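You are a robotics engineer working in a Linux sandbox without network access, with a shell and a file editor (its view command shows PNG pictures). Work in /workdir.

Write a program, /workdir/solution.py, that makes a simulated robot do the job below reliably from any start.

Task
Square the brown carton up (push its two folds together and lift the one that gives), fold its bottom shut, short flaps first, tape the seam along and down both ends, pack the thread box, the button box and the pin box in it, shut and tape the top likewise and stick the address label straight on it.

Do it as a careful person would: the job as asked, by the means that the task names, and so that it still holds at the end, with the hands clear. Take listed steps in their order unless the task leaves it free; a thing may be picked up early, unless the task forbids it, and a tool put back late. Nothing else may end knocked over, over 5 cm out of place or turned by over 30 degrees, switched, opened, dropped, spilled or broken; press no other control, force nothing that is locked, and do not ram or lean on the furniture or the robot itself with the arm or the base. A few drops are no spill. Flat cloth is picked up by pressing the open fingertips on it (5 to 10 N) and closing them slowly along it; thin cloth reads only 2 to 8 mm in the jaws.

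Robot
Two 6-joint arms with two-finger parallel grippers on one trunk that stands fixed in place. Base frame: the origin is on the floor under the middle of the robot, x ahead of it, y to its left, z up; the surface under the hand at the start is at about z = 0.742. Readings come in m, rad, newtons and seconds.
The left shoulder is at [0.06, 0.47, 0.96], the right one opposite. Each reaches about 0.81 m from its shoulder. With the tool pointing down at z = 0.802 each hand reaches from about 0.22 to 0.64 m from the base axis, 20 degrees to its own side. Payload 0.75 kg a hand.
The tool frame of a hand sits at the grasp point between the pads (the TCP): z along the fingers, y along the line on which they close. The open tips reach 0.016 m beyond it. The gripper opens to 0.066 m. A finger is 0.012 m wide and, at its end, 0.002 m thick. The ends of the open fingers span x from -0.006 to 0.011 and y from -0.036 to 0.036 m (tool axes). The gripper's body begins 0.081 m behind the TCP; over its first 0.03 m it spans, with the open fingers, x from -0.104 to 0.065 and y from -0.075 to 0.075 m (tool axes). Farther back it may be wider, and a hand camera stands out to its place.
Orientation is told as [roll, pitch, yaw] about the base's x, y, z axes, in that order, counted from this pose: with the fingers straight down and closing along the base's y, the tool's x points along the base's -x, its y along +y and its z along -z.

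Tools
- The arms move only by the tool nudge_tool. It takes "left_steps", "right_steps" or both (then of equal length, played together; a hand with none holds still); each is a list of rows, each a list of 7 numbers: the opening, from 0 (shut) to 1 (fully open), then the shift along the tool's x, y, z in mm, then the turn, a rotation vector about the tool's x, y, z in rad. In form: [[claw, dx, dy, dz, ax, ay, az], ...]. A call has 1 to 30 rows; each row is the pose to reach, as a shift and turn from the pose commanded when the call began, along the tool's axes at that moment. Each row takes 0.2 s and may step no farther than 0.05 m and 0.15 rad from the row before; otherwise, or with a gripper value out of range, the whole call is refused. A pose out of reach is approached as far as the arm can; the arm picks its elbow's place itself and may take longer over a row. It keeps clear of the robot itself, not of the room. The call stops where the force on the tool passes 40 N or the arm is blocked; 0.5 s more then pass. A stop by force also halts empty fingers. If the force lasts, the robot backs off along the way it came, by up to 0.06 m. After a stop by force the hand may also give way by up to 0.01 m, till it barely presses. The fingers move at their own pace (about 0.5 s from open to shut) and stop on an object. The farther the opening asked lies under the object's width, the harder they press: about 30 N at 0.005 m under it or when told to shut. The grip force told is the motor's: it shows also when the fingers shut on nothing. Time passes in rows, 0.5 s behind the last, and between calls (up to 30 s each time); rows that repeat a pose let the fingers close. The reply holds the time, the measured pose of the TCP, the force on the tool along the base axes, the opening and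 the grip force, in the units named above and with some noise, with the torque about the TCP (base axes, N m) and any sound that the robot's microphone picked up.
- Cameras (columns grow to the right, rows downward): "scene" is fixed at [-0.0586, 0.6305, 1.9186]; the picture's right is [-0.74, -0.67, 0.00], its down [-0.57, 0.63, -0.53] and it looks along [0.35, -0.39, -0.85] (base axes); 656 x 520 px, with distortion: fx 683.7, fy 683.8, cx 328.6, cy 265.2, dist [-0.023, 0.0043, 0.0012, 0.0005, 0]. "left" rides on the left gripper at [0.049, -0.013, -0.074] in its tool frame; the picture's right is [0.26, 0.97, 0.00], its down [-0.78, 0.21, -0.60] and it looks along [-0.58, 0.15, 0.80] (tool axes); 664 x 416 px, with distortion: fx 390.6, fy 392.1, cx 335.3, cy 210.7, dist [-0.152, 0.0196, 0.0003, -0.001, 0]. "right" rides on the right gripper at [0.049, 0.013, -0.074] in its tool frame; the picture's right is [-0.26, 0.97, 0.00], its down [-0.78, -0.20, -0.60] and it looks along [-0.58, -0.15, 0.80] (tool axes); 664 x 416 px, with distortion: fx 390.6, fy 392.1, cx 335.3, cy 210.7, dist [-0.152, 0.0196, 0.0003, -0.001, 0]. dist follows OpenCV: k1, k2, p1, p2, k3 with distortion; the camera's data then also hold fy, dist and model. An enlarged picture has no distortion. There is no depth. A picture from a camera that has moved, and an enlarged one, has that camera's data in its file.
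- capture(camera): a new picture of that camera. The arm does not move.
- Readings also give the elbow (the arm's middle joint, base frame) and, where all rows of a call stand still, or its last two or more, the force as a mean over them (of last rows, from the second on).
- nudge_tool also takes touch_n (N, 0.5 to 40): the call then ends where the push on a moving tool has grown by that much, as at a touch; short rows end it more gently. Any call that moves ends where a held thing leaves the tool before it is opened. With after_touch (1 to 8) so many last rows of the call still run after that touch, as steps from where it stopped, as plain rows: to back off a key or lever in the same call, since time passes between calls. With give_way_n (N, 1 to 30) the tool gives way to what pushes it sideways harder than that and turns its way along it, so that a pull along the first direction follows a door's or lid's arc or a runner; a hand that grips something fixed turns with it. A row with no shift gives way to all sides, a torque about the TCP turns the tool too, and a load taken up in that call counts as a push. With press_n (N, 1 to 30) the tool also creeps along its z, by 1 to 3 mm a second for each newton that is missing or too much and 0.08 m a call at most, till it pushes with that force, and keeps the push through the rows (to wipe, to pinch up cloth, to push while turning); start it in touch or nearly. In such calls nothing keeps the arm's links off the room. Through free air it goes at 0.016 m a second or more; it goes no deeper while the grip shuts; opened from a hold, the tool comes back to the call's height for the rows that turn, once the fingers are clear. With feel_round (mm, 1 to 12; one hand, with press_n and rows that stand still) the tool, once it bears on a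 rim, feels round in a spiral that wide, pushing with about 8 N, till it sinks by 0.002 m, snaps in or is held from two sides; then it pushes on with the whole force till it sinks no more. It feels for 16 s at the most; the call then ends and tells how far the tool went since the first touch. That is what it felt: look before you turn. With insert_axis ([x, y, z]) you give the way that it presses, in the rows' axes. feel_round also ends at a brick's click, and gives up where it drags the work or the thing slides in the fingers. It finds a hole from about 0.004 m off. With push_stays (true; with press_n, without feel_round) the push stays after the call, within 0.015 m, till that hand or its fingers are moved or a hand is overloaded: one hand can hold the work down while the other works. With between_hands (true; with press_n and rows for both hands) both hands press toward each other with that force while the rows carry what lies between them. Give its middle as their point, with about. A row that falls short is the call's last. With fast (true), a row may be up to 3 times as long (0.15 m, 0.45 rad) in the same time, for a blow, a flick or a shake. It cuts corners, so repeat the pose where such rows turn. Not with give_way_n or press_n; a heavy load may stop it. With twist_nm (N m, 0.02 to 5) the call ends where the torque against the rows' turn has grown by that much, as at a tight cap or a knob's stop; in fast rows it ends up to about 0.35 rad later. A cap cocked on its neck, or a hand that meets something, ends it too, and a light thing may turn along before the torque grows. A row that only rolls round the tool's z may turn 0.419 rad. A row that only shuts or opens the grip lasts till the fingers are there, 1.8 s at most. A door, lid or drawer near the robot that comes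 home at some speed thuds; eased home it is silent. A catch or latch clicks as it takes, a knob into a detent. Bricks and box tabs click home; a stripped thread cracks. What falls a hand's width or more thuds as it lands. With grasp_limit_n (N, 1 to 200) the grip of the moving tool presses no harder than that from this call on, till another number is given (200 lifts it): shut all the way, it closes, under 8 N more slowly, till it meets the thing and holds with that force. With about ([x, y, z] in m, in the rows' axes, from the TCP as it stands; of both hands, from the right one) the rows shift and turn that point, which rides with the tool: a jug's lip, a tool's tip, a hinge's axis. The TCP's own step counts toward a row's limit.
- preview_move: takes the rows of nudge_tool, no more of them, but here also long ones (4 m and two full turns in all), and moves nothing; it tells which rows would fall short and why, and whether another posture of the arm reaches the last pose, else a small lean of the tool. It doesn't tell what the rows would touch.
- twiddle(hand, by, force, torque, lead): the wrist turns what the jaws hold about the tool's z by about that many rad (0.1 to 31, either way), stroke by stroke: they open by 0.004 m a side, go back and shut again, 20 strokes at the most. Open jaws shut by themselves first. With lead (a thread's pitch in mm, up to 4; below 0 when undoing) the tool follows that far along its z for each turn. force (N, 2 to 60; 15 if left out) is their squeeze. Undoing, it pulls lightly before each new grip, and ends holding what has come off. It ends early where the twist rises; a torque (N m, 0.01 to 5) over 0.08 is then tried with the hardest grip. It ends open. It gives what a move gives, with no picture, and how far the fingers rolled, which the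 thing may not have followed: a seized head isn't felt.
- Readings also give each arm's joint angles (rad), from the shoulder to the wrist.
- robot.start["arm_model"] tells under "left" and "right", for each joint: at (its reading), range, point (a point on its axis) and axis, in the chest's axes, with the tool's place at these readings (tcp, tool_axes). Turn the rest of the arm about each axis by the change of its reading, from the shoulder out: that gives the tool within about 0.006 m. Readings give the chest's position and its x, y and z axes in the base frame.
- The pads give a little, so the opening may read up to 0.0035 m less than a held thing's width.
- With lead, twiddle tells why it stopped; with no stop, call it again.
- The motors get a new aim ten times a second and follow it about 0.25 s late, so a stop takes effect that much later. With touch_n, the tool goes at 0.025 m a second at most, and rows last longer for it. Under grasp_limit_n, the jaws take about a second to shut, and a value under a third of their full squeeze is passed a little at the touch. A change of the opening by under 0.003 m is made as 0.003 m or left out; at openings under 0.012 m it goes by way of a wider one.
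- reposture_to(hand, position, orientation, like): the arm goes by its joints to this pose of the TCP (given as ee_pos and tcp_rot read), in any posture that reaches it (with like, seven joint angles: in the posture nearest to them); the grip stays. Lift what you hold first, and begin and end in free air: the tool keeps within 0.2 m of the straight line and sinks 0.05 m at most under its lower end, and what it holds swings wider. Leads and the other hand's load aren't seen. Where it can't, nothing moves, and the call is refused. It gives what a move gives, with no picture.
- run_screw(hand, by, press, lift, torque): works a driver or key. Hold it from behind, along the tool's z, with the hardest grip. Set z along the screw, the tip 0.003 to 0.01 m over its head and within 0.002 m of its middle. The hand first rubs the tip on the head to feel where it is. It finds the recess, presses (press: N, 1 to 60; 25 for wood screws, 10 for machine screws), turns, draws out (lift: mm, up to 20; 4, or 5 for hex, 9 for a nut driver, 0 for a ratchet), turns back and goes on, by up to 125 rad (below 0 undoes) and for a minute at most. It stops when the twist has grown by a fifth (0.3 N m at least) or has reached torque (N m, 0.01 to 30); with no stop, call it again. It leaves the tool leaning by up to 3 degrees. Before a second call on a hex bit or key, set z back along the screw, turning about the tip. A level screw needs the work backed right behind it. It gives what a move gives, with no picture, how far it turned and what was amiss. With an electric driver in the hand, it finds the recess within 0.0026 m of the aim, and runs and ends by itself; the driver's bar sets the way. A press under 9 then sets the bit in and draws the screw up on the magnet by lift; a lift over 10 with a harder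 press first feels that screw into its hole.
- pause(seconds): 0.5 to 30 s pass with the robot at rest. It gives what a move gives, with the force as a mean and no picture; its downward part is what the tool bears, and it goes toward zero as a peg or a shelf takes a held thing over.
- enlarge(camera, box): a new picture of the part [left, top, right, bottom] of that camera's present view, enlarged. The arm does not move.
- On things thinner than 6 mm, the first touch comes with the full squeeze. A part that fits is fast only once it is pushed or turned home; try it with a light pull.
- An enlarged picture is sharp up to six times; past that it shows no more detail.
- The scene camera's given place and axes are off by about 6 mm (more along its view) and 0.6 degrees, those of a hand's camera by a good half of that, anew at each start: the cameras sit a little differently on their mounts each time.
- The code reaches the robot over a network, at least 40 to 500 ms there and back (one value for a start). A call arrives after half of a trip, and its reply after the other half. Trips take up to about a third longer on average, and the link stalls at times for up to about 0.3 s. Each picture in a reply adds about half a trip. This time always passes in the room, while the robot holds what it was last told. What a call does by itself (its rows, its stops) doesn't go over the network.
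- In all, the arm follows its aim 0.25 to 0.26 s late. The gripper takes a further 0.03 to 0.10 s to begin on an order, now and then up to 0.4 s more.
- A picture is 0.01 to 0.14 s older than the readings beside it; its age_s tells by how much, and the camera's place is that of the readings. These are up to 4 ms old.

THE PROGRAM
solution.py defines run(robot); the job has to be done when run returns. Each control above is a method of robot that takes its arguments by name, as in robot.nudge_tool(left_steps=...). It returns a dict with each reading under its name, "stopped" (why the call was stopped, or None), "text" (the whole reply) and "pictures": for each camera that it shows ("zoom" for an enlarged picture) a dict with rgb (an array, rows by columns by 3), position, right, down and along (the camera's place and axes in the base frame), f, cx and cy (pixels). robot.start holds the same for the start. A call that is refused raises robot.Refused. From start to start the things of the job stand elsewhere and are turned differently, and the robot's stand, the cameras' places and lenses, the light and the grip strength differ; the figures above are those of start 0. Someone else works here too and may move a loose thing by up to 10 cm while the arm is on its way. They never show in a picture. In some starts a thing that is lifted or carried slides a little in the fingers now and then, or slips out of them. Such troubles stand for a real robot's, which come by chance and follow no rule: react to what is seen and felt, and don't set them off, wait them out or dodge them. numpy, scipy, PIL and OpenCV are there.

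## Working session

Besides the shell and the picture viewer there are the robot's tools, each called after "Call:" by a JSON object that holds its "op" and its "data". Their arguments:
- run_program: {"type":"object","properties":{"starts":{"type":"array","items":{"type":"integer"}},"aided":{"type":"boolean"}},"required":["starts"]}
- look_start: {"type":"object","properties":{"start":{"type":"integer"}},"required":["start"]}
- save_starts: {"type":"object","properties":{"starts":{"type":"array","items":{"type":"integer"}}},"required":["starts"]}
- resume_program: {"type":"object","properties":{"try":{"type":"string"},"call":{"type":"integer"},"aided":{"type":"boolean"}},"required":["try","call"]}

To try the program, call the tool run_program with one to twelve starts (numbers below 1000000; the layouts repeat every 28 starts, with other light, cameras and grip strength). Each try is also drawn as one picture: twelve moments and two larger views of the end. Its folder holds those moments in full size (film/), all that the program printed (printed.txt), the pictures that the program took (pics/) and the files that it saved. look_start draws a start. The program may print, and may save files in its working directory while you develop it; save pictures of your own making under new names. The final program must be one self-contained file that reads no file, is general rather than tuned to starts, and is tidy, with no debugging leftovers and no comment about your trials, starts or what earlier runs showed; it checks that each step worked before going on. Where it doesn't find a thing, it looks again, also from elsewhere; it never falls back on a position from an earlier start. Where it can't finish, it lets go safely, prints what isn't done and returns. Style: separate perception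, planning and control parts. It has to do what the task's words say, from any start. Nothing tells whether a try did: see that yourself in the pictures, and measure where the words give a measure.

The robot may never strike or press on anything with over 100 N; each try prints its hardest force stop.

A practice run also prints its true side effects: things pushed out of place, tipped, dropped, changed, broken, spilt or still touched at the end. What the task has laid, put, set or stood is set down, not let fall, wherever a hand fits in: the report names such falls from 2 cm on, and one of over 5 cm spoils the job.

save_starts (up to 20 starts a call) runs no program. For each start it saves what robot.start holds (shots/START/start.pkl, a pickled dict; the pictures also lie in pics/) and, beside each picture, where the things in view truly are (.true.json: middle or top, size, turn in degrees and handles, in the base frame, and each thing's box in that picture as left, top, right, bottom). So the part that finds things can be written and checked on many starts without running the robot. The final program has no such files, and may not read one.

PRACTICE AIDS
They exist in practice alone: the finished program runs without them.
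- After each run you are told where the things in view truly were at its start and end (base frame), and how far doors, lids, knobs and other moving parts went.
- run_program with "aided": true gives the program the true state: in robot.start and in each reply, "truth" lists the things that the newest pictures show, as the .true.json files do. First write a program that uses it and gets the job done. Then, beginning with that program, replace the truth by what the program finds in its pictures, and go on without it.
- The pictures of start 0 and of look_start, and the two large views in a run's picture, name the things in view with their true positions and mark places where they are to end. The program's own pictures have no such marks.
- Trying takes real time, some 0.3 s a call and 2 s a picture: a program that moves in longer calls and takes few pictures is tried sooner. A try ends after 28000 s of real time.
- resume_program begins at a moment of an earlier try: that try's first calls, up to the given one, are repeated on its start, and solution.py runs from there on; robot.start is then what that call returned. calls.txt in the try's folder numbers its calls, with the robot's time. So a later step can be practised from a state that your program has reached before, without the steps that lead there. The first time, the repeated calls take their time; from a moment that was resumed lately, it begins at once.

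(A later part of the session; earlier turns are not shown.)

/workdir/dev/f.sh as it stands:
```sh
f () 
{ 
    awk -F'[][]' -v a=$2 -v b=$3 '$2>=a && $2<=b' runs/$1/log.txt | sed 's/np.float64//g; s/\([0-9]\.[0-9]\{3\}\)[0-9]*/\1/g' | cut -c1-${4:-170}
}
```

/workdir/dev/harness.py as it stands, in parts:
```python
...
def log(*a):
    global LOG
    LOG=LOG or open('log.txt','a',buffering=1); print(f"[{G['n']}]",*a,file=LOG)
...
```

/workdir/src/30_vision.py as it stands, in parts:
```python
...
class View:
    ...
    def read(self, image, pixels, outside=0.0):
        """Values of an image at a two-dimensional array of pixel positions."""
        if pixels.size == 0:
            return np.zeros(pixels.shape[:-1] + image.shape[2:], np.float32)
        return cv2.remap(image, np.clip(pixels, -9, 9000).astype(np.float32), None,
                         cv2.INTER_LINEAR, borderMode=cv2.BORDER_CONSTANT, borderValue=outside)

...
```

```bash
cd /workdir && . dev/f.sh; grep -n "recognise" runs/094_start18/log.txt | cut -c1-120; cat dev/shots.py; cat src/30_vision.py
```

```text
2:[66] recognise carton [0.429 0.08  0.745] -54 [0.87]
3:[66] recognise tape gun [ 0.558 -0.304  0.769] 83 [0.59]
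4:[66] recognise label feeder [ 0.313 -0.283  0.816] 12 [0.86]
5:[66] recognise thread box [0.518 0.434 0.757] 28 [0.87]
6:[66] recognise button box [0.38  0.286 0.756] 63 [0.96]
7:[66] recognise pin box [0.382 0.427 0.753] 41 [1.0]
10:[69] recognise thread box [0.519 0.434 0.757] 28 [0.94]
11:[82] recognise thread box [0.552 0.455 0.759] -1 [0.98]
13:[85] recognise button box [0.38  0.286 0.756] 63 [0.96]
14:[96] recognise button box [0.351 0.306 0.755] 4 [0.96]
16:[103] recognise carton [0.429 0.08  0.745] -54 [0.93]
17:[111] recognise carton [0.462 0.131 0.745] -87 [0.83]
19:[116] recognise carton [0.461 0.131 0.745] -87 [0.91]
43:[214] recognise tape gun [ 0.558 -0.304  0.769] 83 [0.7]
72:[269] recognise tape gun [ 0.562 -0.304  0.769] 82 [0.71]
83:[307] recognise thread box [0.553 0.455 0.759] -1 [1.0]
87:[331] recognise button box [0.351 0.306 0.755] 4 [0.88]
91:[354] recognise pin box [0.381 0.427 0.753] 41 [0.98]
115:[422] recognise tape gun [ 0.562 -0.304  0.769] 82 [0.7]
143:[479] recognise tape gun [ 0.567 -0.294  0.769] 80 [0.73]
149:[489] recognise label feeder [ 0.313 -0.283  0.816] 12 [0.85]
155:[511] recognise label feeder [ 0.313 -0.283  0.816] 12 [0.92]
161:[538] recognise label feeder [ 0.313 -0.283  0.816] 12 [0.72]
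167:[568] recognise label feeder [ 0.313 -0.283  0.816] 12 [0.73]
173:[598] recognise label feeder [ 0.313 -0.283  0.816] 12 [0.65]
179:[627] recognise label feeder [ 0.313 -0.283  0.816] 12 [0.67]
import sys; sys.path.insert(0,'/workdir/dev')
from harness import *
from vis import sheet
run=sys.argv[1]; ns=[int(a) for a in sys.argv[3:]]
S=[d for d in load_shots(run) if d['n'] in ns]
sheet([decoded(d).picture['rgb'] for d in S],int(sys.argv[2]),w=500)
print([(d['n'],d['shot'].camera) for d in S])
# ======================================================================================
# Perception: pictures, and the fitting of shapes to them
# ======================================================================================

class View:
    """A picture with the place of its camera, and the colour of each pixel by name.

    Colours are judged against that of the table. Dark pixels near the given balls are taken
    for the robot and count neither for nor against a fit.
    """

    def __init__(self, picture, balls, table_colour=None, pose=None):
        self.position, self.axes = pose or camera_pose(picture)
        self.focal = vec(picture["f"], picture.get("fy", picture["f"]))
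        self.centre = vec(picture["cx"], picture["cy"])
        self.lens = picture["dist"] if picture.get("dist") is not None else np.zeros(5)
        self.rgb = cv2.GaussianBlur(picture["rgb"].astype(np.float32), (0, 0), 0.8)
        self.size = np.array(self.rgb.shape[1::-1])
        logs = np.log(self.rgb + 8)
        self.table_colour = self._table_colour(logs) if table_colour is None else table_colour
        red, green, blue = np.moveaxis(logs - self.table_colour.astype(np.float32), -1, 0)
        clipped = self.rgb[..., 0] > 248
        red = np.where(clipped, np.maximum(red, (green - 0.42 * blue) / 0.58), red)
        self.light = (red + green + blue) / 3
        self.warmth = red - blue
        self.hue = green - red + 0.42 * self.warmth
        self.hidden = self._robot_pixels(*balls)
        self._colours = {}

    def _table_colour(self, logs):
        x, y = np.meshgrid(np.linspace(0.33, 0.6, 40), np.linspace(-0.55, 0.55, 120))
        pixels = self.project(np.stack([x, y, np.full_like(x, TABLE_Z)], -1).reshape(-1, 3))
        pixels = pixels[self.shows(pixels)].astype(int)
        samples = logs[pixels[:, 1], pixels[:, 0]] if len(pixels) > 200 else logs.reshape(-1, 3)
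        light = samples.sum(1)
        return np.median(samples[light >= np.percentile(light, 75)], 0)

    def _robot_pixels(self, centres, radii):
        near = np.zeros(self.light.shape, np.uint8)
        depths = self.depth(centres)
        for pixel, depth, radius in zip(self.project(centres), depths, radii):
            if depth > 0.01:
                size = self.focal[0] * (radius + 0.012) / depth
                cv2.circle(near, tuple(int(v) for v in pixel), int(size), 1, -1)
        grey = (self.light < -0.45) & (self.warmth < -0.08) | (self.light < -1.1) & (
            self.warmth < 0.15)
        robot = (near & grey & (np.abs(self.hue) < 0.15) & (self.warmth > -0.5)).astype(np.uint8)
        robot = cv2.morphologyEx(robot, cv2.MORPH_OPEN, np.ones((3, 3), np.uint8))
        return cv2.dilate(robot, np.ones((5, 5), np.uint8)).astype(np.float32)

    def colour(self, name):
        """How surely each pixel has this colour, from 0 to 1."""
        if name not in self._colours:
            sure = COLOURS[name](self.light, self.warmth, self.hue)
            self._colours[name] = sure.astype(np.float32)
        return self._colours[name]

    def depth(self, points):
        return (points - self.position) @ self.axes[:, 2]

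    def project(self, points, pose=None):
        position, axes = pose or (self.position, self.axes)
        local = (points - position) @ axes
        depth = np.maximum(local[..., 2], 0.002)
        x, y = local[..., 0] / depth, local[..., 1] / depth
        k1, k2, p1, p2, _ = self.lens
        r = np.minimum(x * x + y * y, 2.0)
        scale = 1 + k1 * r + k2 * r * r
        return np.stack([x * scale + 2 * p1 * x * y + p2 * (r + 2 * x * x),
                         y * scale + 2 * p2 * x * y + p1 * (r + 2 * y * y)],
                        -1) * self.focal + self.centre

    def shows(self, pixels):
        return ((pixels > 2) & (pixels < self.size - 3)).all(-1)

    def read(self, image, pixels, outside=0.0):
        """Values of an image at a two-dimensional array of pixel positions."""
        if pixels.size == 0:
            return np.zeros(pixels.shape[:-1] + image.shape[2:], np.float32)
        return cv2.remap(image, np.clip(pixels, -9, 9000).astype(np.float32), None,
                         cv2.INTER_LINEAR, borderMode=cv2.BORDER_CONSTANT, borderValue=outside)

    def clear(self, pixels):
        return self.read(self.hidden, pixels, 1.0) < 0.1


def camera_pose(picture):
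    return (np.array(picture["position"], float),
            axes_from(np.array(picture["along"], float), np.array(picture["down"], float)))


def untinted(hue, width=0.1):
    return ramp(np.abs(hue), width + 0.1, width)


COLOURS = {
    "card": lambda light, warmth, hue: (ramp(warmth, 0.15, 0.27) * ramp(warmth, 1.05, 0.8)
                                        * untinted(hue)),
    "tape": lambda light, warmth, hue: ramp(warmth, 0.55, 0.75) * untinted(hue, 0.17),
    "red": lambda light, warmth, hue: ramp(hue, -0.08, -0.2) * ramp(warmth, -0.05, 0.1),
    "purple": lambda light, warmth, hue: ramp(hue, -0.08, -0.2) * ramp(warmth, 0.05, -0.1),
    "green": lambda light, warmth, hue: ramp(hue, 0.08, 0.2),
    "blue": lambda light, warmth, hue: ramp(warmth, -0.42, -0.58) * untinted(hue, 0.15),
    "white": lambda light, warmth, hue: (ramp(warmth, 0.03, -0.1) * ramp(light, -0.6, -0.35)
                                         * untinted(hue)),
    "dark": lambda light, warmth, hue: (ramp(light, -0.45, -0.75) * ramp(warmth, 0.1, -0.05)
                                        * ramp(warmth, -0.6, -0.45) * untinted(hue)),
}


class Solid(NamedTuple):
    """A convex prism: a counter-clockwise polygon between two heights."""
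    polygon: np.ndarray
    low: float
    high: float
    colour: str


def slab(x, y, z, colour):
    return Solid(np.array([(x[0], y[0]), (x[1], y[0]), (x[1], y[1]), (x[0], y[1])]), *z, colour)


def disc(centre, radius, z, colour, corners=24):
    angles = np.arange(corners) * 2 * np.pi / corners
    radius *= 2 / (1 + np.cos(np.pi / corners))
    return Solid(centre + radius * np.c_[np.cos(angles), np.sin(angles)], *z, colour)


class Shape:
    """Solids with points along their edges; links maps joint angles to the solids' frames."""

    def __init__(self, solids, spacing=0.008, links=None):
        self.solids, self.links = solids, links
        self.colours = np.array([solid.colour for solid in solids])
        faces = max(len(solid.polygon) for solid in solids) + 2
        self.normals = np.zeros((len(solids), faces, 3))
        self.offsets = np.ones((len(solids), faces))
        rows = []
        for index, solid in enumerate(solids):
            low = np.c_[solid.polygon, np.full(len(solid.polygon), solid.low)]
            high = low + (solid.high - solid.low) * Z
            sides = unit(np.cross(np.roll(low, -1, 0) - low, Z))
            self.normals[index, :len(low) + 2] = np.vstack([sides, Z, -Z])
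            self.offsets[index, :len(low) + 2] = np.r_[dot(sides, low), solid.high, -solid.low]
            for i, side in enumerate(sides):
                j = (i + 1) % len(low)
                for a, b, other in ((low[i], low[j], -Z), (high[i], high[j], Z),
                                    (low[i], high[i], sides[i - 1])):
                    count = round(norm(b - a) / spacing) if solid.colour else 0
                    rows += [(index, a + (b - a) * (k + 0.5) / count, unit(b - a), side, other)
                             for k in range(count)]
        self.owner, self.points, self.tangents, self.face_a, self.face_b = map(
            np.array, zip(*rows))


class Thing:
    """A shape at a place, with the angles of its joints."""

    def __init__(self, shape, p, R, joints=()):
        self.shape, self.p, self.R, self.joints = shape, p, R, np.array(joints, float)
        if shape.links:
            axes, places = shape.links(self.joints)
        else:
            axes, places = np.tile(LEVEL, (len(shape.solids), 1, 1)), np.zeros((1, 3))
        self.axes = R @ axes
        self.places = np.broadcast_to(p + places @ R.T, (len(axes), 3))

    def at(self, p=None, R=None, joints=None):
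        return type(self)(self.shape, self.p if p is None else p, self.R if R is None else R,
                          self.joints if joints is None else joints)

    def changed(self, change):
        """Shifted by change[:3], turned by change[3:6] and with change[6:] added to the joints."""
        return self.at(self.p + change[:3], rot(np.radians(change[3:6])) @ self.R,
                       self.joints + change[6:])

    def carried(self, before, after):
        """Where it gets to when a frame that holds it goes from one pose to another."""
        R = after[1] @ before[1].T
        return self.at(after[0] + R @ (self.p - before[0]), R @ self.R)

    def point(self, local):
        return self.p + self.R @ local

    def edge_points(self, indices):
        owner = self.shape.owner[indices]
        return self.places[owner] + turned(self.axes[owner], self.shape.points[indices])

    def corners(self, index):
        solid = self.shape.solids[index]
        local = np.vstack([np.c_[solid.polygon, np.full(len(solid.polygon), z)]
                           for z in (solid.low, solid.high)])
        return self.places[index] + local @ self.axes[index].T

    def blocks(self):
        blocks = []
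        for solid, axes, place in zip(self.shape.solids, self.axes, self.places):
            low, high = np.r_[solid.polygon.min(0), solid.low], np.r_[solid.polygon.max(0),
                                                                      solid.high]
            blocks.append(Block(place + axes @ (low + high) / 2, (high - low) / 2, axes))
        return blocks

    def hit(self, origin, directions):
        """How far each ray goes until it meets the thing, and which solid it meets."""
        normals = self.shape.normals @ np.swapaxes(self.axes, 1, 2)
        gaps = self.shape.offsets - dot(normals, (origin - self.places)[:, None])
        rates = (normals.reshape(-1, 3) @ directions.T).reshape(*gaps.shape, -1)
        times = gaps[..., None] / np.where(rates == 0, 1e-12, rates)
        enter = np.where(rates < 0, times, 0).max(1)
        leave = np.where(rates >= 0, times, np.inf).min(1)
        lengths = np.where(enter < leave, enter, np.inf)
        return lengths.min(0), lengths.argmin(0)


class Outline:
    """The edge points of a thing that a view should show, with their outward normals in it.

    A point is free where another colour lies behind it; elsewhere only shading marks it.
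    """

    def __init__(self, thing, view, others=()):
        shape, axes = thing.shape, thing.axes[thing.shape.owner]
        points = thing.edge_points(slice(None))
        rays = unit(points - view.position)
        a, b = turned(axes, shape.face_a), turned(axes, shape.face_b)
        index = np.flatnonzero((dot(a, rays) * dot(b, rays) < 0) & view.shows(
            view.project(points)) & (view.depth(points) > 0.03))
        points, rays, axes = points[index], rays[index], axes[index]
        across = np.cross(turned(axes, shape.tangents[index]), rays)
        outward = unit(across) * np.sign(dot(across, (a + b)[index]))[:, None]
        distance, colours = norm(points - view.position), shape.colours[shape.owner[index]]
        probes = np.vstack([rays, unit(points + 0.003 * outward - view.position)])
        seen = norm(across) > 0.3
        nearest, free, flush = np.full(len(index), np.inf), np.ones_like(seen), ~seen
        for body in (thing, *others):
            (ahead, beside), (_, solid) = (np.split(v, 2) for v in body.hit(view.position, probes))
            seen &= (ahead > distance - 0.002) & (beside > distance - 0.02)
            closer = beside < nearest
            nearest = np.minimum(nearest, beside)
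            free = np.where(closer, body.shape.colours[solid] != colours, free)
            level = np.abs(dot(body.axes[solid][:, :, 2], axes[:, :, 2])) > 0.85
            flush = np.where(closer, level & (beside < distance + 0.009), flush)
        keep = seen & (free | ~flush)
        self.view, self.index, self.free = view, index[keep], free[keep]
        self.points, self.colours = points[keep], colours[keep]
        self.pixels = view.project(self.points)
        along = view.project(self.points + 0.001 * np.cross(outward, rays)[keep]) - self.pixels
        step = view.project(self.points + 0.001 * outward[keep]) - self.pixels
        normals = unit(along[:, ::-1] * vec(1, -1))
        self.normals = normals * np.sign(dot(normals, step))[:, None]
        self.scale = 1000 * np.abs(dot(self.normals, step))

    def _profile(self, offsets):
        """Pixels along the normals, and how surely each has its edge point's own colour."""
        pixels = self.pixels[:, None] + offsets[..., None] * self.normals[:, None]
        own = np.zeros(pixels.shape[:2], np.float32)
        for colour in set(self.colours):
            rows = self.colours == colour
            own[rows] = self.view.read(self.view.colour(colour), pixels[rows])
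        return pixels, own

    def evidence(self, width):
        """For each point that is not hidden: whether an edge lies within width, from -1 to 1."""
        pixels, own = self._profile(np.maximum(width * self.scale, 2.0)[:, None] * vec(-1, 1))
        light = self.view.read(self.view.light, pixels)
        shading = own[:, 0] * ramp(np.abs(light[:, 0] - light[:, 1]), 0.03, 0.15)
        value = np.where(self.free, np.maximum(own[:, 0] - own[:, 1], 0.5 * shading
                                               - (own[:, 1] > own[:, 0] + 0.5)), shading)
        return value[self.view.clear(pixels).all(1)]

    def matches(self, reach):
        """The likeliest edge within reach of each point: its pixel and its weight."""
        limits = np.maximum(reach * self.scale, 2.0)
        span = int(min(limits.max(initial=2), 90)) + 4
        steps = np.arange(-span, span + 1.0)
        pixels, own = self._profile(steps[None])
        rgb = self.view.read(self.view.rgb, pixels)
        clear = self.view.clear(pixels)
        change = norm(rgb[:, 2:] - rgb[:, :-2])
        strength = change[:, 2:-2] / (norm(rgb[:, 3:-3]) + 60)
        inside, outside = own[:, :-6], own[:, 6:]
        likely = np.where(self.free[:, None], np.maximum(inside - outside, 0.15 * inside), inside)
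        peak = (change[:, 2:-2] >= change[:, 1:-3]) & (change[:, 2:-2] > change[:, 3:-1])
        offsets = steps[3:-3] / limits[:, None]
        merit = likely * ramp(strength, 0.015, 0.12) * (
            peak & clear[:, :-6] & clear[:, 6:] & (np.abs(offsets) <= 1))
        best = (merit * np.sqrt(strength) * np.exp(-offsets ** 2)).argmax(1)
        rows = np.arange(len(best))
        before, here, after = (change[rows, best + k] for k in (1, 2, 3))
        shift = np.clip((after - before) / np.maximum(4 * here - 2 * before - 2 * after, 1e-6),
                        -0.5, 0.5)
        found = self.pixels + (steps[3:-3][best] + shift)[:, None] * self.normals
        return found, merit[rows, best]


def evidence(thing, views, width, others=()):
    return np.concatenate([Outline(thing, view, others).evidence(width) for view in views])


def score(thing, views, width, others=()):
    return (evidence(thing, views, width, others) - 0.3).sum()


def agreement(thing, views, others=(), least=15):
    """The share of the thing's outline that the views bear out."""
    values = evidence(thing, views, 0.003, others)
    return values.sum() / max(len(values), least)


def robust_step(misses, slopes, weights, x, rounds=8):
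    """The change of x that best cancels the misses, outliers aside, and keeps x near zero."""
    step = np.zeros(len(x))
    for _ in range(rounds):
        trusted = slopes.T * (weights / (1 + (misses + slopes @ step) ** 2))
        step = np.linalg.solve(trusted @ slopes + np.eye(len(x)), -trusted @ misses - x)
    return step


def refine(thing, views, spread, others=(), reaches=(0.012, 0.008, 0.005, 0.003, 0.002)):
    """Moves a thing until its outline lies on the edges in the views.

    spread tells for each entry of a change how far the thing may be off, where 0 holds it; or
    it lists whole changes by which the thing may be off.
    """
    steps = np.diag(spread)[np.flatnonzero(spread)] if np.ndim(spread) == 1 else np.array(spread)
    x = np.zeros(len(steps))
    for reach in reaches:
        now = thing.changed(x @ steps)
        outlines = [Outline(now, view, others) for view in views]
        found, weights = zip(*(outline.matches(reach) for outline in outlines))

        def misses(body):
            return np.concatenate([
                dot(o.view.project(body.edge_points(o.index)) - pixels, o.normals) / o.scale
                for o, pixels in zip(outlines, found)]) / (reach / 3)

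        start = misses(now)
        slopes = np.array([misses(thing.changed((x + 0.01 * e) @ steps)) - start
                           for e in np.eye(len(x))]).T / 0.01
        x = x + robust_step(start, slopes, 0.5 * np.concatenate(weights), x)
    return thing.changed(x @ steps)


def sweep(thing, views, entry, amounts, width, others=()):
    """The thing changed in one entry by the best of the amounts, if that is clearly better."""
    change = np.eye(6 + len(thing.joints))[entry]
    trials = [thing.changed(amount * change) for amount in amounts]
    return max([thing] + trials,
               key=lambda trial: score(trial, views, width, others) + 4 * (trial is thing))


def fill(image, corners, value):
    cv2.fillConvexPoly(image, cv2.convexHull(np.round(corners).astype(np.int32)), value)


def covered(view, pixels, colour, things):
    """Whether things that are known account for this colour at the pixels."""
    mask = np.zeros(view.light.shape, np.uint8)
    for thing in things:
        for index in np.flatnonzero(thing.shape.colours == colour):
            corners = thing.corners(index)
            if view.depth(corners).min() > 0.02:
                fill(mask, view.project(np.linspace(corners, np.roll(corners, 1, 0), 8)
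                                        .reshape(-1, 3)), 1)
    return view.read(cv2.dilate(mask, np.ones((5, 5), np.uint8)), pixels) > 0


def sightings(thing, views, region, turns, others=(), count=5, cell=0.004):
    """Where in a region of the table the thing may lie, turned by any of turns, best first.

    Each of its colours is mapped as from above and matched with bands along its borders.
    """
    margin, (x0, x1, y0, y1) = 0.24, region
    xs, ys = np.arange(x0 - margin, x1 + margin, cell), np.arange(y0 - margin, y1 + margin, cell)
    half = int(margin / cell)
    tops = [block.centre[2] + np.abs(block.axes[2]) @ block.half for block in thing.blocks()]
    maps = {}
    for colour in set(thing.shape.colours) - {""}:
        height = np.mean(np.array(tops)[thing.shape.colours == colour])
        grid = np.stack(np.meshgrid(xs, ys, [height], indexing="ij"), -1)[:, :, 0]
        total, seen = 0.0, 0.5
        for view in views:
            pixels = view.project(grid)
            clear = view.clear(pixels) & ~covered(view, pixels, colour, others)
            total = total + clear * (view.read(view.colour(colour), pixels) - 0.3)
            seen = seen + clear
        maps[colour] = (total / seen).astype(np.float32)
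    found = []
    for angle in turns:
        trial = thing.at(R=turn(Z, angle) @ thing.R)
        plan = np.full((2 * half + 1,) * 2, 255, np.uint8)
        for index in np.argsort(tops):
            if thing.shape.colours[index] in maps:
                corners = (trial.corners(index) - trial.p)[:, 1::-1] / cell + half
                fill(plan, corners, list(maps).index(thing.shape.colours[index]))
        votes = 0.0
        for number, colour_map in enumerate(maps.values()):
            mask, band = (plan == number).astype(np.uint8), np.ones((9, 9), np.uint8)
            pattern = 2.0 * mask - cv2.erode(mask, band) - cv2.dilate(mask, band)
            votes = votes + cv2.matchTemplate(colour_map, pattern.astype(np.float32), cv2.TM_CCORR)
        for _ in range(2):
            i, j = np.unravel_index(votes.argmax(), votes.shape)
            found.append((votes[i, j], angle, trial.at(p=vec(xs[i + half], ys[j + half],
                                                             thing.p[2]))))
            votes[max(i - 10, 0):i + 11, max(j - 10, 0):j + 11] = -np.inf
    best = []
    for _, angle, trial in sorted(found, key=lambda entry: -entry[0]):
        if all(norm(trial.p - other.p) > 0.025 or abs(wrap(angle - other_angle)) > 25
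               for other_angle, other in best):
            best.append((angle, trial))
    return [trial for _, trial in best[:count]]


def silhouette_matches(thing, middle, view, colour, turns, reach, count=3):
    """The thing, turned about middle and slid by up to reach, where its silhouette fits best."""
    colours = (view.colour(colour) - 0.4) * (1 - view.hidden)
    slopes = np.array([view.project(middle + 0.01 * axis) - view.project(middle) for axis in (X, Y)]).T / 0.01
    span = int(reach * norm(slopes).max())
    padded = cv2.copyMakeBorder(colours, *[span] * 4, cv2.BORDER_CONSTANT, value=0)
    found = []
    for angle in turns:
        trial = thing.carried((middle, LEVEL), (middle, turn(Z, angle)))
        mask = np.zeros(colours.shape, np.uint8)
        for index in range(len(trial.axes)):
            fill(mask, view.project(trial.corners(index)), 1)
        band = np.ones((2 * int(0.012 * norm(slopes).max()) + 1,) * 2, np.uint8)
        pattern = 2.0 * mask - cv2.erode(mask, band) - cv2.dilate(mask, band)
        votes = cv2.matchTemplate(padded, pattern.astype(np.float32), cv2.TM_CCORR)
        row, column = np.unravel_index(votes.argmax(), votes.shape)
        shift = np.linalg.solve(slopes, vec(column, row) - span)
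        found.append((votes[row, column], trial.at(trial.p + np.r_[shift, 0])))
    return [trial for _, trial in sorted(found, key=lambda entry: -entry[0])[:count]]
```

```bash
cd /workdir && . dev/f.sh; f 094_start18 484 560 150; python3 dev/shots.py 094_start18 3 488 489 500 501 502 503 504 505 506 510 511 525 526 527 528; grep -n "def label_grasps" -B22 -A28 src/56_paths2.py
```

```text
[486] track [ 0.413 -0.035  0.792] -15 [89. 87. 88. 87. 91.] 0.91
[486]    true (array([ 0.41 , -0.033,  0.792]), -15.0) Ktf=90 ([0.429, 0.036, 0.792], -15.0, 90)
[486] tape [0.54 0.57 0.55 0.6  0.64 0.62 0.58 0.59 0.39 0.4 ]
[486] CKPT 10 t=987 real=868 cpu=32
[486] shove None
[489] recognise label feeder [ 0.313 -0.283  0.816] 12 [0.85]
[496] !! stopped in row 2 (right hand): the force on the tool passed its limit at 40 N (the readings are from after the stop); the commanded pose is n
[496] Trying again, as stopped in row 2 (right hand): the force on the tool passed its limit at 40 N (the readings are from after the stop); the comma
[508] track [ 0.412 -0.035  0.792] -15 [90. 86. 88. 87. 88.] 0.88
[508]    true (array([ 0.41 , -0.033,  0.792]), -15.0) Kbf=90 Ktf=90 fbf=90 ftf=90 lbf=90 ltf=90 lw=91 rtf=90 rw=91 ([0.429, 0.036, 0.792], -15.0, 90)
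[508] shove None
[511] recognise label feeder [ 0.313 -0.283  0.816] 12 [0.92]
[524] label 0.0 [-0.000 -0.006 -0.000] [ -0.    0.5 -10. ]
[524] Trying again, as the label is not in the hand.
[535] track [ 0.412 -0.035  0.792] -15 [90. 88. 88. 85. 85.] 0.92
[535]    true (array([ 0.41 , -0.033,  0.792]), -15.0) Kbf=90 Ktf=90 ftf=90 lbf=90 ltf=90 lw=91 rbf=90 rtf=90 rw=91 ([0.429, 0.036, 0.792], -15.0, 90)
[535] shove None
[538] recognise label feeder [ 0.313 -0.283  0.816] 12 [0.72]
[554] label 0.0 [-0.000 -0.006  -0.000] [ -0.    0.5 -10. ]
[554] Trying again, as the label is not in the hand.
[(488, 'right'), (489, 'scene'), (504, 'left'), (510, 'right'), (511, 'scene')]
260-            for way in (way_in, way_out)]
261-
262-
263-# ---- the label: the fingertips' place along and above it, and the fingers' slope ----
264-
265-LABEL_ASIDE, LABEL_PINCH = 0.032, vec(0.015 - LABEL_LENGTH / 2, 0, 0)
266-LABEL_LAYING = ((-0.02, 0.09, 35), (-0.018, 0.052, 35), (-0.026, 0.03, 30), (-0.031, 0.012, 25),
267-                (-0.033, 0.006, 22))
268-LABEL_LEAVING = ((-0.033, 0.01, 22), (-0.078, 0.01, 22), (-0.088, 0.05, 30))
269-LABEL_DABS = (-0.005, 0.036, -0.038)
270-LABEL_BALLS = np.array([(0.015, 0, 0, 0.04)])
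271-
272-
273-def pinched_label(roll):
274-    """The label in the frame of a hand that has pinched its end."""
275-    return Thing(LABEL_SHAPE, -LABEL_PINCH, LEVEL).carried(tips_at(ZERO, aimed(0, 90, roll))[:2], HOME)
276-
277-
278-def laid_label(carton):
279-    return Thing(LABEL_SHAPE, carton.top + carton.R @ vec(0, LABEL_ASIDE, 0.0025), carton.R)
280-
281-
282:def label_grasps(feeder):
283-    """Paths on which the fingers close on the label's free end and peel it off the feeder."""
284-    ahead, point = feeder.R[:, 0], feeder.point(LABEL_PINCH)
285-    for tilt in (45, 40, 34, 28):
286-        goal = tips_at(point, aimed(heading(ahead), tilt, -90), 1.0, ZERO)
287-        yield [goal.by(0.05 * Z), goal, goal.by(0.002 * Z, grip=0.3)] + [
288-            goal.by(up * Z + on * ahead, grip=0.0)
289-            for up, on in ((0.006, 0), (0.02, 0), (0.05, 0.012), (0.08, 0.03), (0.13, 0.04))]
290-
291-
292-def label_path(carton, held, stages, grip=0.0):
293-    """Goals for the hand that holds the label, which lies as held in its frame."""
294-    path = []
295-    for along, above, rise in stages:
296-        R = carton.R @ turn(Y, rise) @ held.R.T
297-        point = carton.top + carton.R @ vec(along, LABEL_ASIDE, above + 0.002)
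298-        path.append(Goal(point - R @ held.point(LABEL_PINCH), R, grip, ZERO))
299-    return path
300-
301-
302-def dabbing_paths(carton, along):
303-    """Paths on which the left hand's shut tips come down on the label, so far along it."""
304-    point = carton.top + carton.R @ vec(along, LABEL_ASIDE + 0.002, 0.002)
305-    for swing in (0, -12, 12):
306-        R = within_reach(LEFT, point + 0.04 * Z, aimed(heading(-carton.v) + swing, 36, -90))
307-        goal = tips_at(point, R, 0.0, ZERO)
308-        yield [goal.by(0.04 * Z), goal]
309-
310-
```

View /workdir/view/a.png

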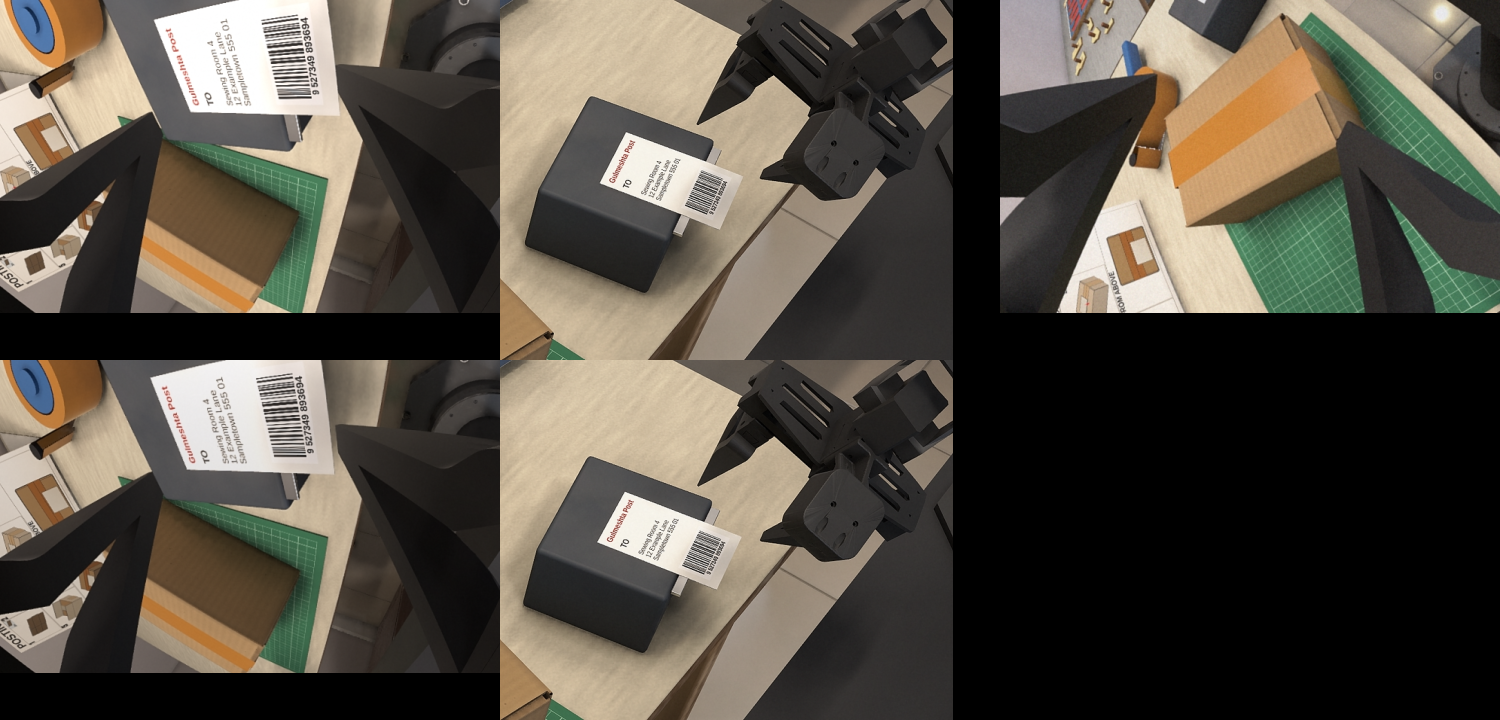

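```bash
cd /workdir && cat dev/hp.py; python3 dev/hp.py 094_start18 right 487 500; python3 dev/hp.py 094_start18 right 511 522; sed -n 488,500p runs/094_start18/calls.txt | cut -c1-200
```

```text
"""hp.py RUN side n0 n1: fingertip positions before/after each move, in the carton's frame of ckpt"""
import sys; sys.path.insert(0,'/workdir/dev')
from harness import *
run,side,a,b=sys.argv[1],sys.argv[2],int(sys.argv[3]),int(sys.argv[4])
c=[d for d in load_shots(run) if d['n']<=a][-1]['things'][CARTON]
f=open(f'/workdir/runs/{run}/moves.pkl','rb')
while True:
    try: d=pickle.load(f)
    except EOFError: break
    if a<=d['n']<=b and d['side']==side:
        o=''
        for q in (d['before'],d['read']):
            k=Chain(side,q+d['off']); o+=f" {(c.R.T@(k.p+TIP*k.R[:,2]-c.top)*1000).round()} z{(c.R.T@k.R[:,2]).round(2)}"
        print(d['n'],o,d['push'])
487  [   8. -451.  145.] z[ 0.17  0.04 -0.99] [ -61. -282.   27.] z[ 0.42  0.21 -0.88] [0. 0. 0.]
490  [ -61. -282.   27.] z[ 0.42  0.21 -0.88] [ -62. -281.   26.] z[ 0.42  0.21 -0.88] [0. 0. 0.]
491  [ -62. -281.   26.] z[ 0.42  0.21 -0.88] [ -64. -281.   26.] z[ 0.42  0.22 -0.88] [0. 0. 0.]
492  [ -64. -281.   26.] z[ 0.42  0.22 -0.88] [ -65. -281.  -24.] z[ 0.42  0.21 -0.88] [0. 0. 0.]
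493  [ -65. -281.  -24.] z[ 0.42  0.21 -0.88] [ -64. -282.  -25.] z[ 0.41  0.21 -0.89] [0. 0. 0.]
494  [ -64. -282.  -25.] z[ 0.41  0.21 -0.89] [ -65. -281.  -25.] z[ 0.42  0.21 -0.88] [0. 0. 0.]
495  [ -65. -281.  -25.] z[ 0.42  0.21 -0.88] [ -65. -281.  -22.] z[ 0.41  0.21 -0.88] [0. 0. 0.]
500  [ -61. -278.  -13.] z[ 0.44  0.23 -0.87] [ -61. -278.  -15.] z[ 0.43  0.22 -0.88] [0. 0. 0.]
512  [ -64. -281.   26.] z[ 0.42  0.21 -0.88] [ -64. -282.   26.] z[ 0.42  0.21 -0.88] [0. 0. 0.]
513  [ -64. -282.   26.] z[ 0.42  0.21 -0.88] [ -64. -281.  -25.] z[ 0.42  0.21 -0.88] [0. 0. 0.]
514  [ -64. -281.  -25.] z[ 0.42  0.21 -0.88] [ -64. -281.  -25.] z[ 0.42  0.21 -0.88] [0. 0. 0.]
515  [ -64. -281.  -25.] z[ 0.42  0.21 -0.88] [ -64. -282.  -24.] z[ 0.42  0.21 -0.88] [0. 0. 0.]
516  [ -64. -282.  -24.] z[ 0.42  0.21 -0.88] [ -64. -280.  -25.] z[ 0.42  0.21 -0.88] [0. 0. 0.]
517  [ -64. -280.  -25.] z[ 0.42  0.21 -0.88] [ -64. -278.  -21.] z[ 0.42  0.22 -0.88] [0. 0. 0.]
518  [ -64. -278.  -21.] z[ 0.42  0.22 -0.88] [ -64. -279.  -17.] z[ 0.42  0.21 -0.88] [0. 0. 0.]
519  [ -64. -279.  -17.] z[ 0.42  0.21 -0.88] [ -27. -262.  107.] z[ 0.43  0.21 -0.88] [0. 0. 0.]
521  [ -27. -262.  108.] z[ 0.43  0.21 -0.88] [-20.  33.  95.] z[ 0.82  0.01 -0.57] [0. 0. 0.]
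488 991.5 s capture
489 991.6 s enlarge
490 992.5 s nudge_tool
491 993.3 s nudge_tool
492 995.0 s nudge_tool
493 995.8 s nudge_tool
494 996.6 s nudge_tool
495 997.8 s nudge_tool
496 998.7 s nudge_tool
497 999.7 s nudge_tool
498 1001.4 s nudge_tool
499 1003.2 s nudge_tool
500 1004.2 s nudge_tool
```

```bash
cd /workdir && python3 dev/shots.py 094_start18 3 523 524 537 538 553 554 567 568 583 584; for r in runs/087_start* runs/094_start*; do python3 - $r <<'E'
import sys,re
L=open(sys.argv[1]+'/log.txt').read().split('\n')
f=[l for l in L if 'recognise label feeder' in l]
lab=[l for l in L if re.match(r'\[\d+\] label \d',l)]
print(sys.argv[1][5:],f[-1][f[-1].index('feeder')+7:] if f else '', '|', [l[l.index('label')+6:][:60] for l in lab][:2])
E
done
```

```text
[(523, 'left'), (524, 'scene'), (537, 'right'), (538, 'scene'), (553, 'left'), (554, 'scene'), (567, 'right'), (568, 'scene'), (583, 'left'), (584, 'scene')]
087_start10 [ 0.31  -0.233  0.816] 2 [0.87] | ['0.42079857 [ 0.0013 -0.0047  0.0007] [-0.   0.1 -2.2]']
087_start11 [ 0.317 -0.251  0.816] -24 [0.83] | ['0.9571441 [-0.0027 -0.0043 -0.0014] [-0.   0.  -0.8]']
087_start12 [ 0.308 -0.329  0.816] 2 [0.91] | ['0.9184489 [ 0.0011 -0.0027  0.0001] [-0.   0.  -1.5]']
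087_start14 [ 0.31  -0.169  0.816] 0 [0.79] | ['0.9106458 [-0.0017 -0.0023  0.0017] [0. 0. 0.]']
087_start2 [ 0.316 -0.278  0.816] -20 [0.8] | []
087_start3 [ 0.315 -0.249  0.816] 2 [0.88] | ['0.8151843 [ 0.0021 -0.003   0.0002] [-0.   0.   1.2]']
087_start4 [ 0.394 -0.325  0.816] 3 [0.51] | []
087_start5 [ 0.347 -0.282  0.816] 19 [0.76] | ['0.84151596 [0.0011 0.0005 0.0017] [ 0.   0.  -0.4]']
087_start6 [ 0.347 -0.187  0.816] 1 [0.74] | ['0.9797546 [ 0.0035 -0.0024  0.0025] [-0.   0.  -1.8]']
087_start7 [ 0.453 -0.256  0.816] 21 [0.68] | []
087_start8 [ 0.407 -0.277  0.816] 7 [0.7] | []
087_start9 [ 0.345 -0.235  0.816] 1 [0.71] | ['0.971524 [ 0.0024 -0.0006  0.0028] [ 0.  0. -1.]']
094_start17 [ 0.326 -0.178  0.816] -16 [0.86] | ['0.8597762 [-0.0023 -0.0004 -0.0002] [ 0.   0.  -0.3]']
094_start18 [ 0.313 -0.283  0.816] 12 [0.67] | ['0.0 [-0.0006 -0.0061 -0.0003] [ -0.    0.5 -10. ]', '0.0 [-0.0006 -0.006  -0.0003] [ -0.    0.5 -10. ]']
094_start19 [ 0.318 -0.224  0.816] -19 [0.88] | ['0.85653365 [-0.0017  0.0001  0.0012] [0.  0.  0.8]']
094_start20 [ 0.325 -0.238  0.816] -29 [0.88] | ['0.8466174 [-0.0026  0.0032  0.0011] [0.  0.  0.6]']
094_start22 [ 0.33  -0.283  0.816] -14 [0.88] | ['0.80559427 [ 0.0004 -0.0005  0.0011] [-0.   0.  -0.3]']
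094_start23 [ 0.335 -0.291  0.816] 0 [0.89] | ['0.9106462 [ 0.0006 -0.0006  0.0003] [0.  0.  0.1]']
094_start25 [ 0.362 -0.319  0.816] 16 [0.71] | ['0.8724049 [ 0.0013 -0.0015  0.0002] [ 0.   0.  -0.2]']
094_start26 [ 0.318 -0.301  0.816] -12 [0.78] | ['0.95468605 [0.0007 0.0001 0.0021] [ 0.  0. -0.]']
094_start27 [ 0.359 -0.254  0.816] 8 [0.91] | ['0.943637 [-0.0028  0.0003  0.    ] [-0.   0.  -0.3]']
094_start4 [ 0.384 -0.326  0.816] 4 [0.78] | ['0.9157396 [ 0.0015 -0.003   0.001 ] [ 0.   0.  -1.2]']
094_start7 [ 0.453 -0.256  0.816] 21 [0.7] | []
094_start8 [ 0.406 -0.275  0.816] 7 [0.79] | ['0.59063625 [-0.0018 -0.0001  0.0008] [0.  0.  0.3]']
```

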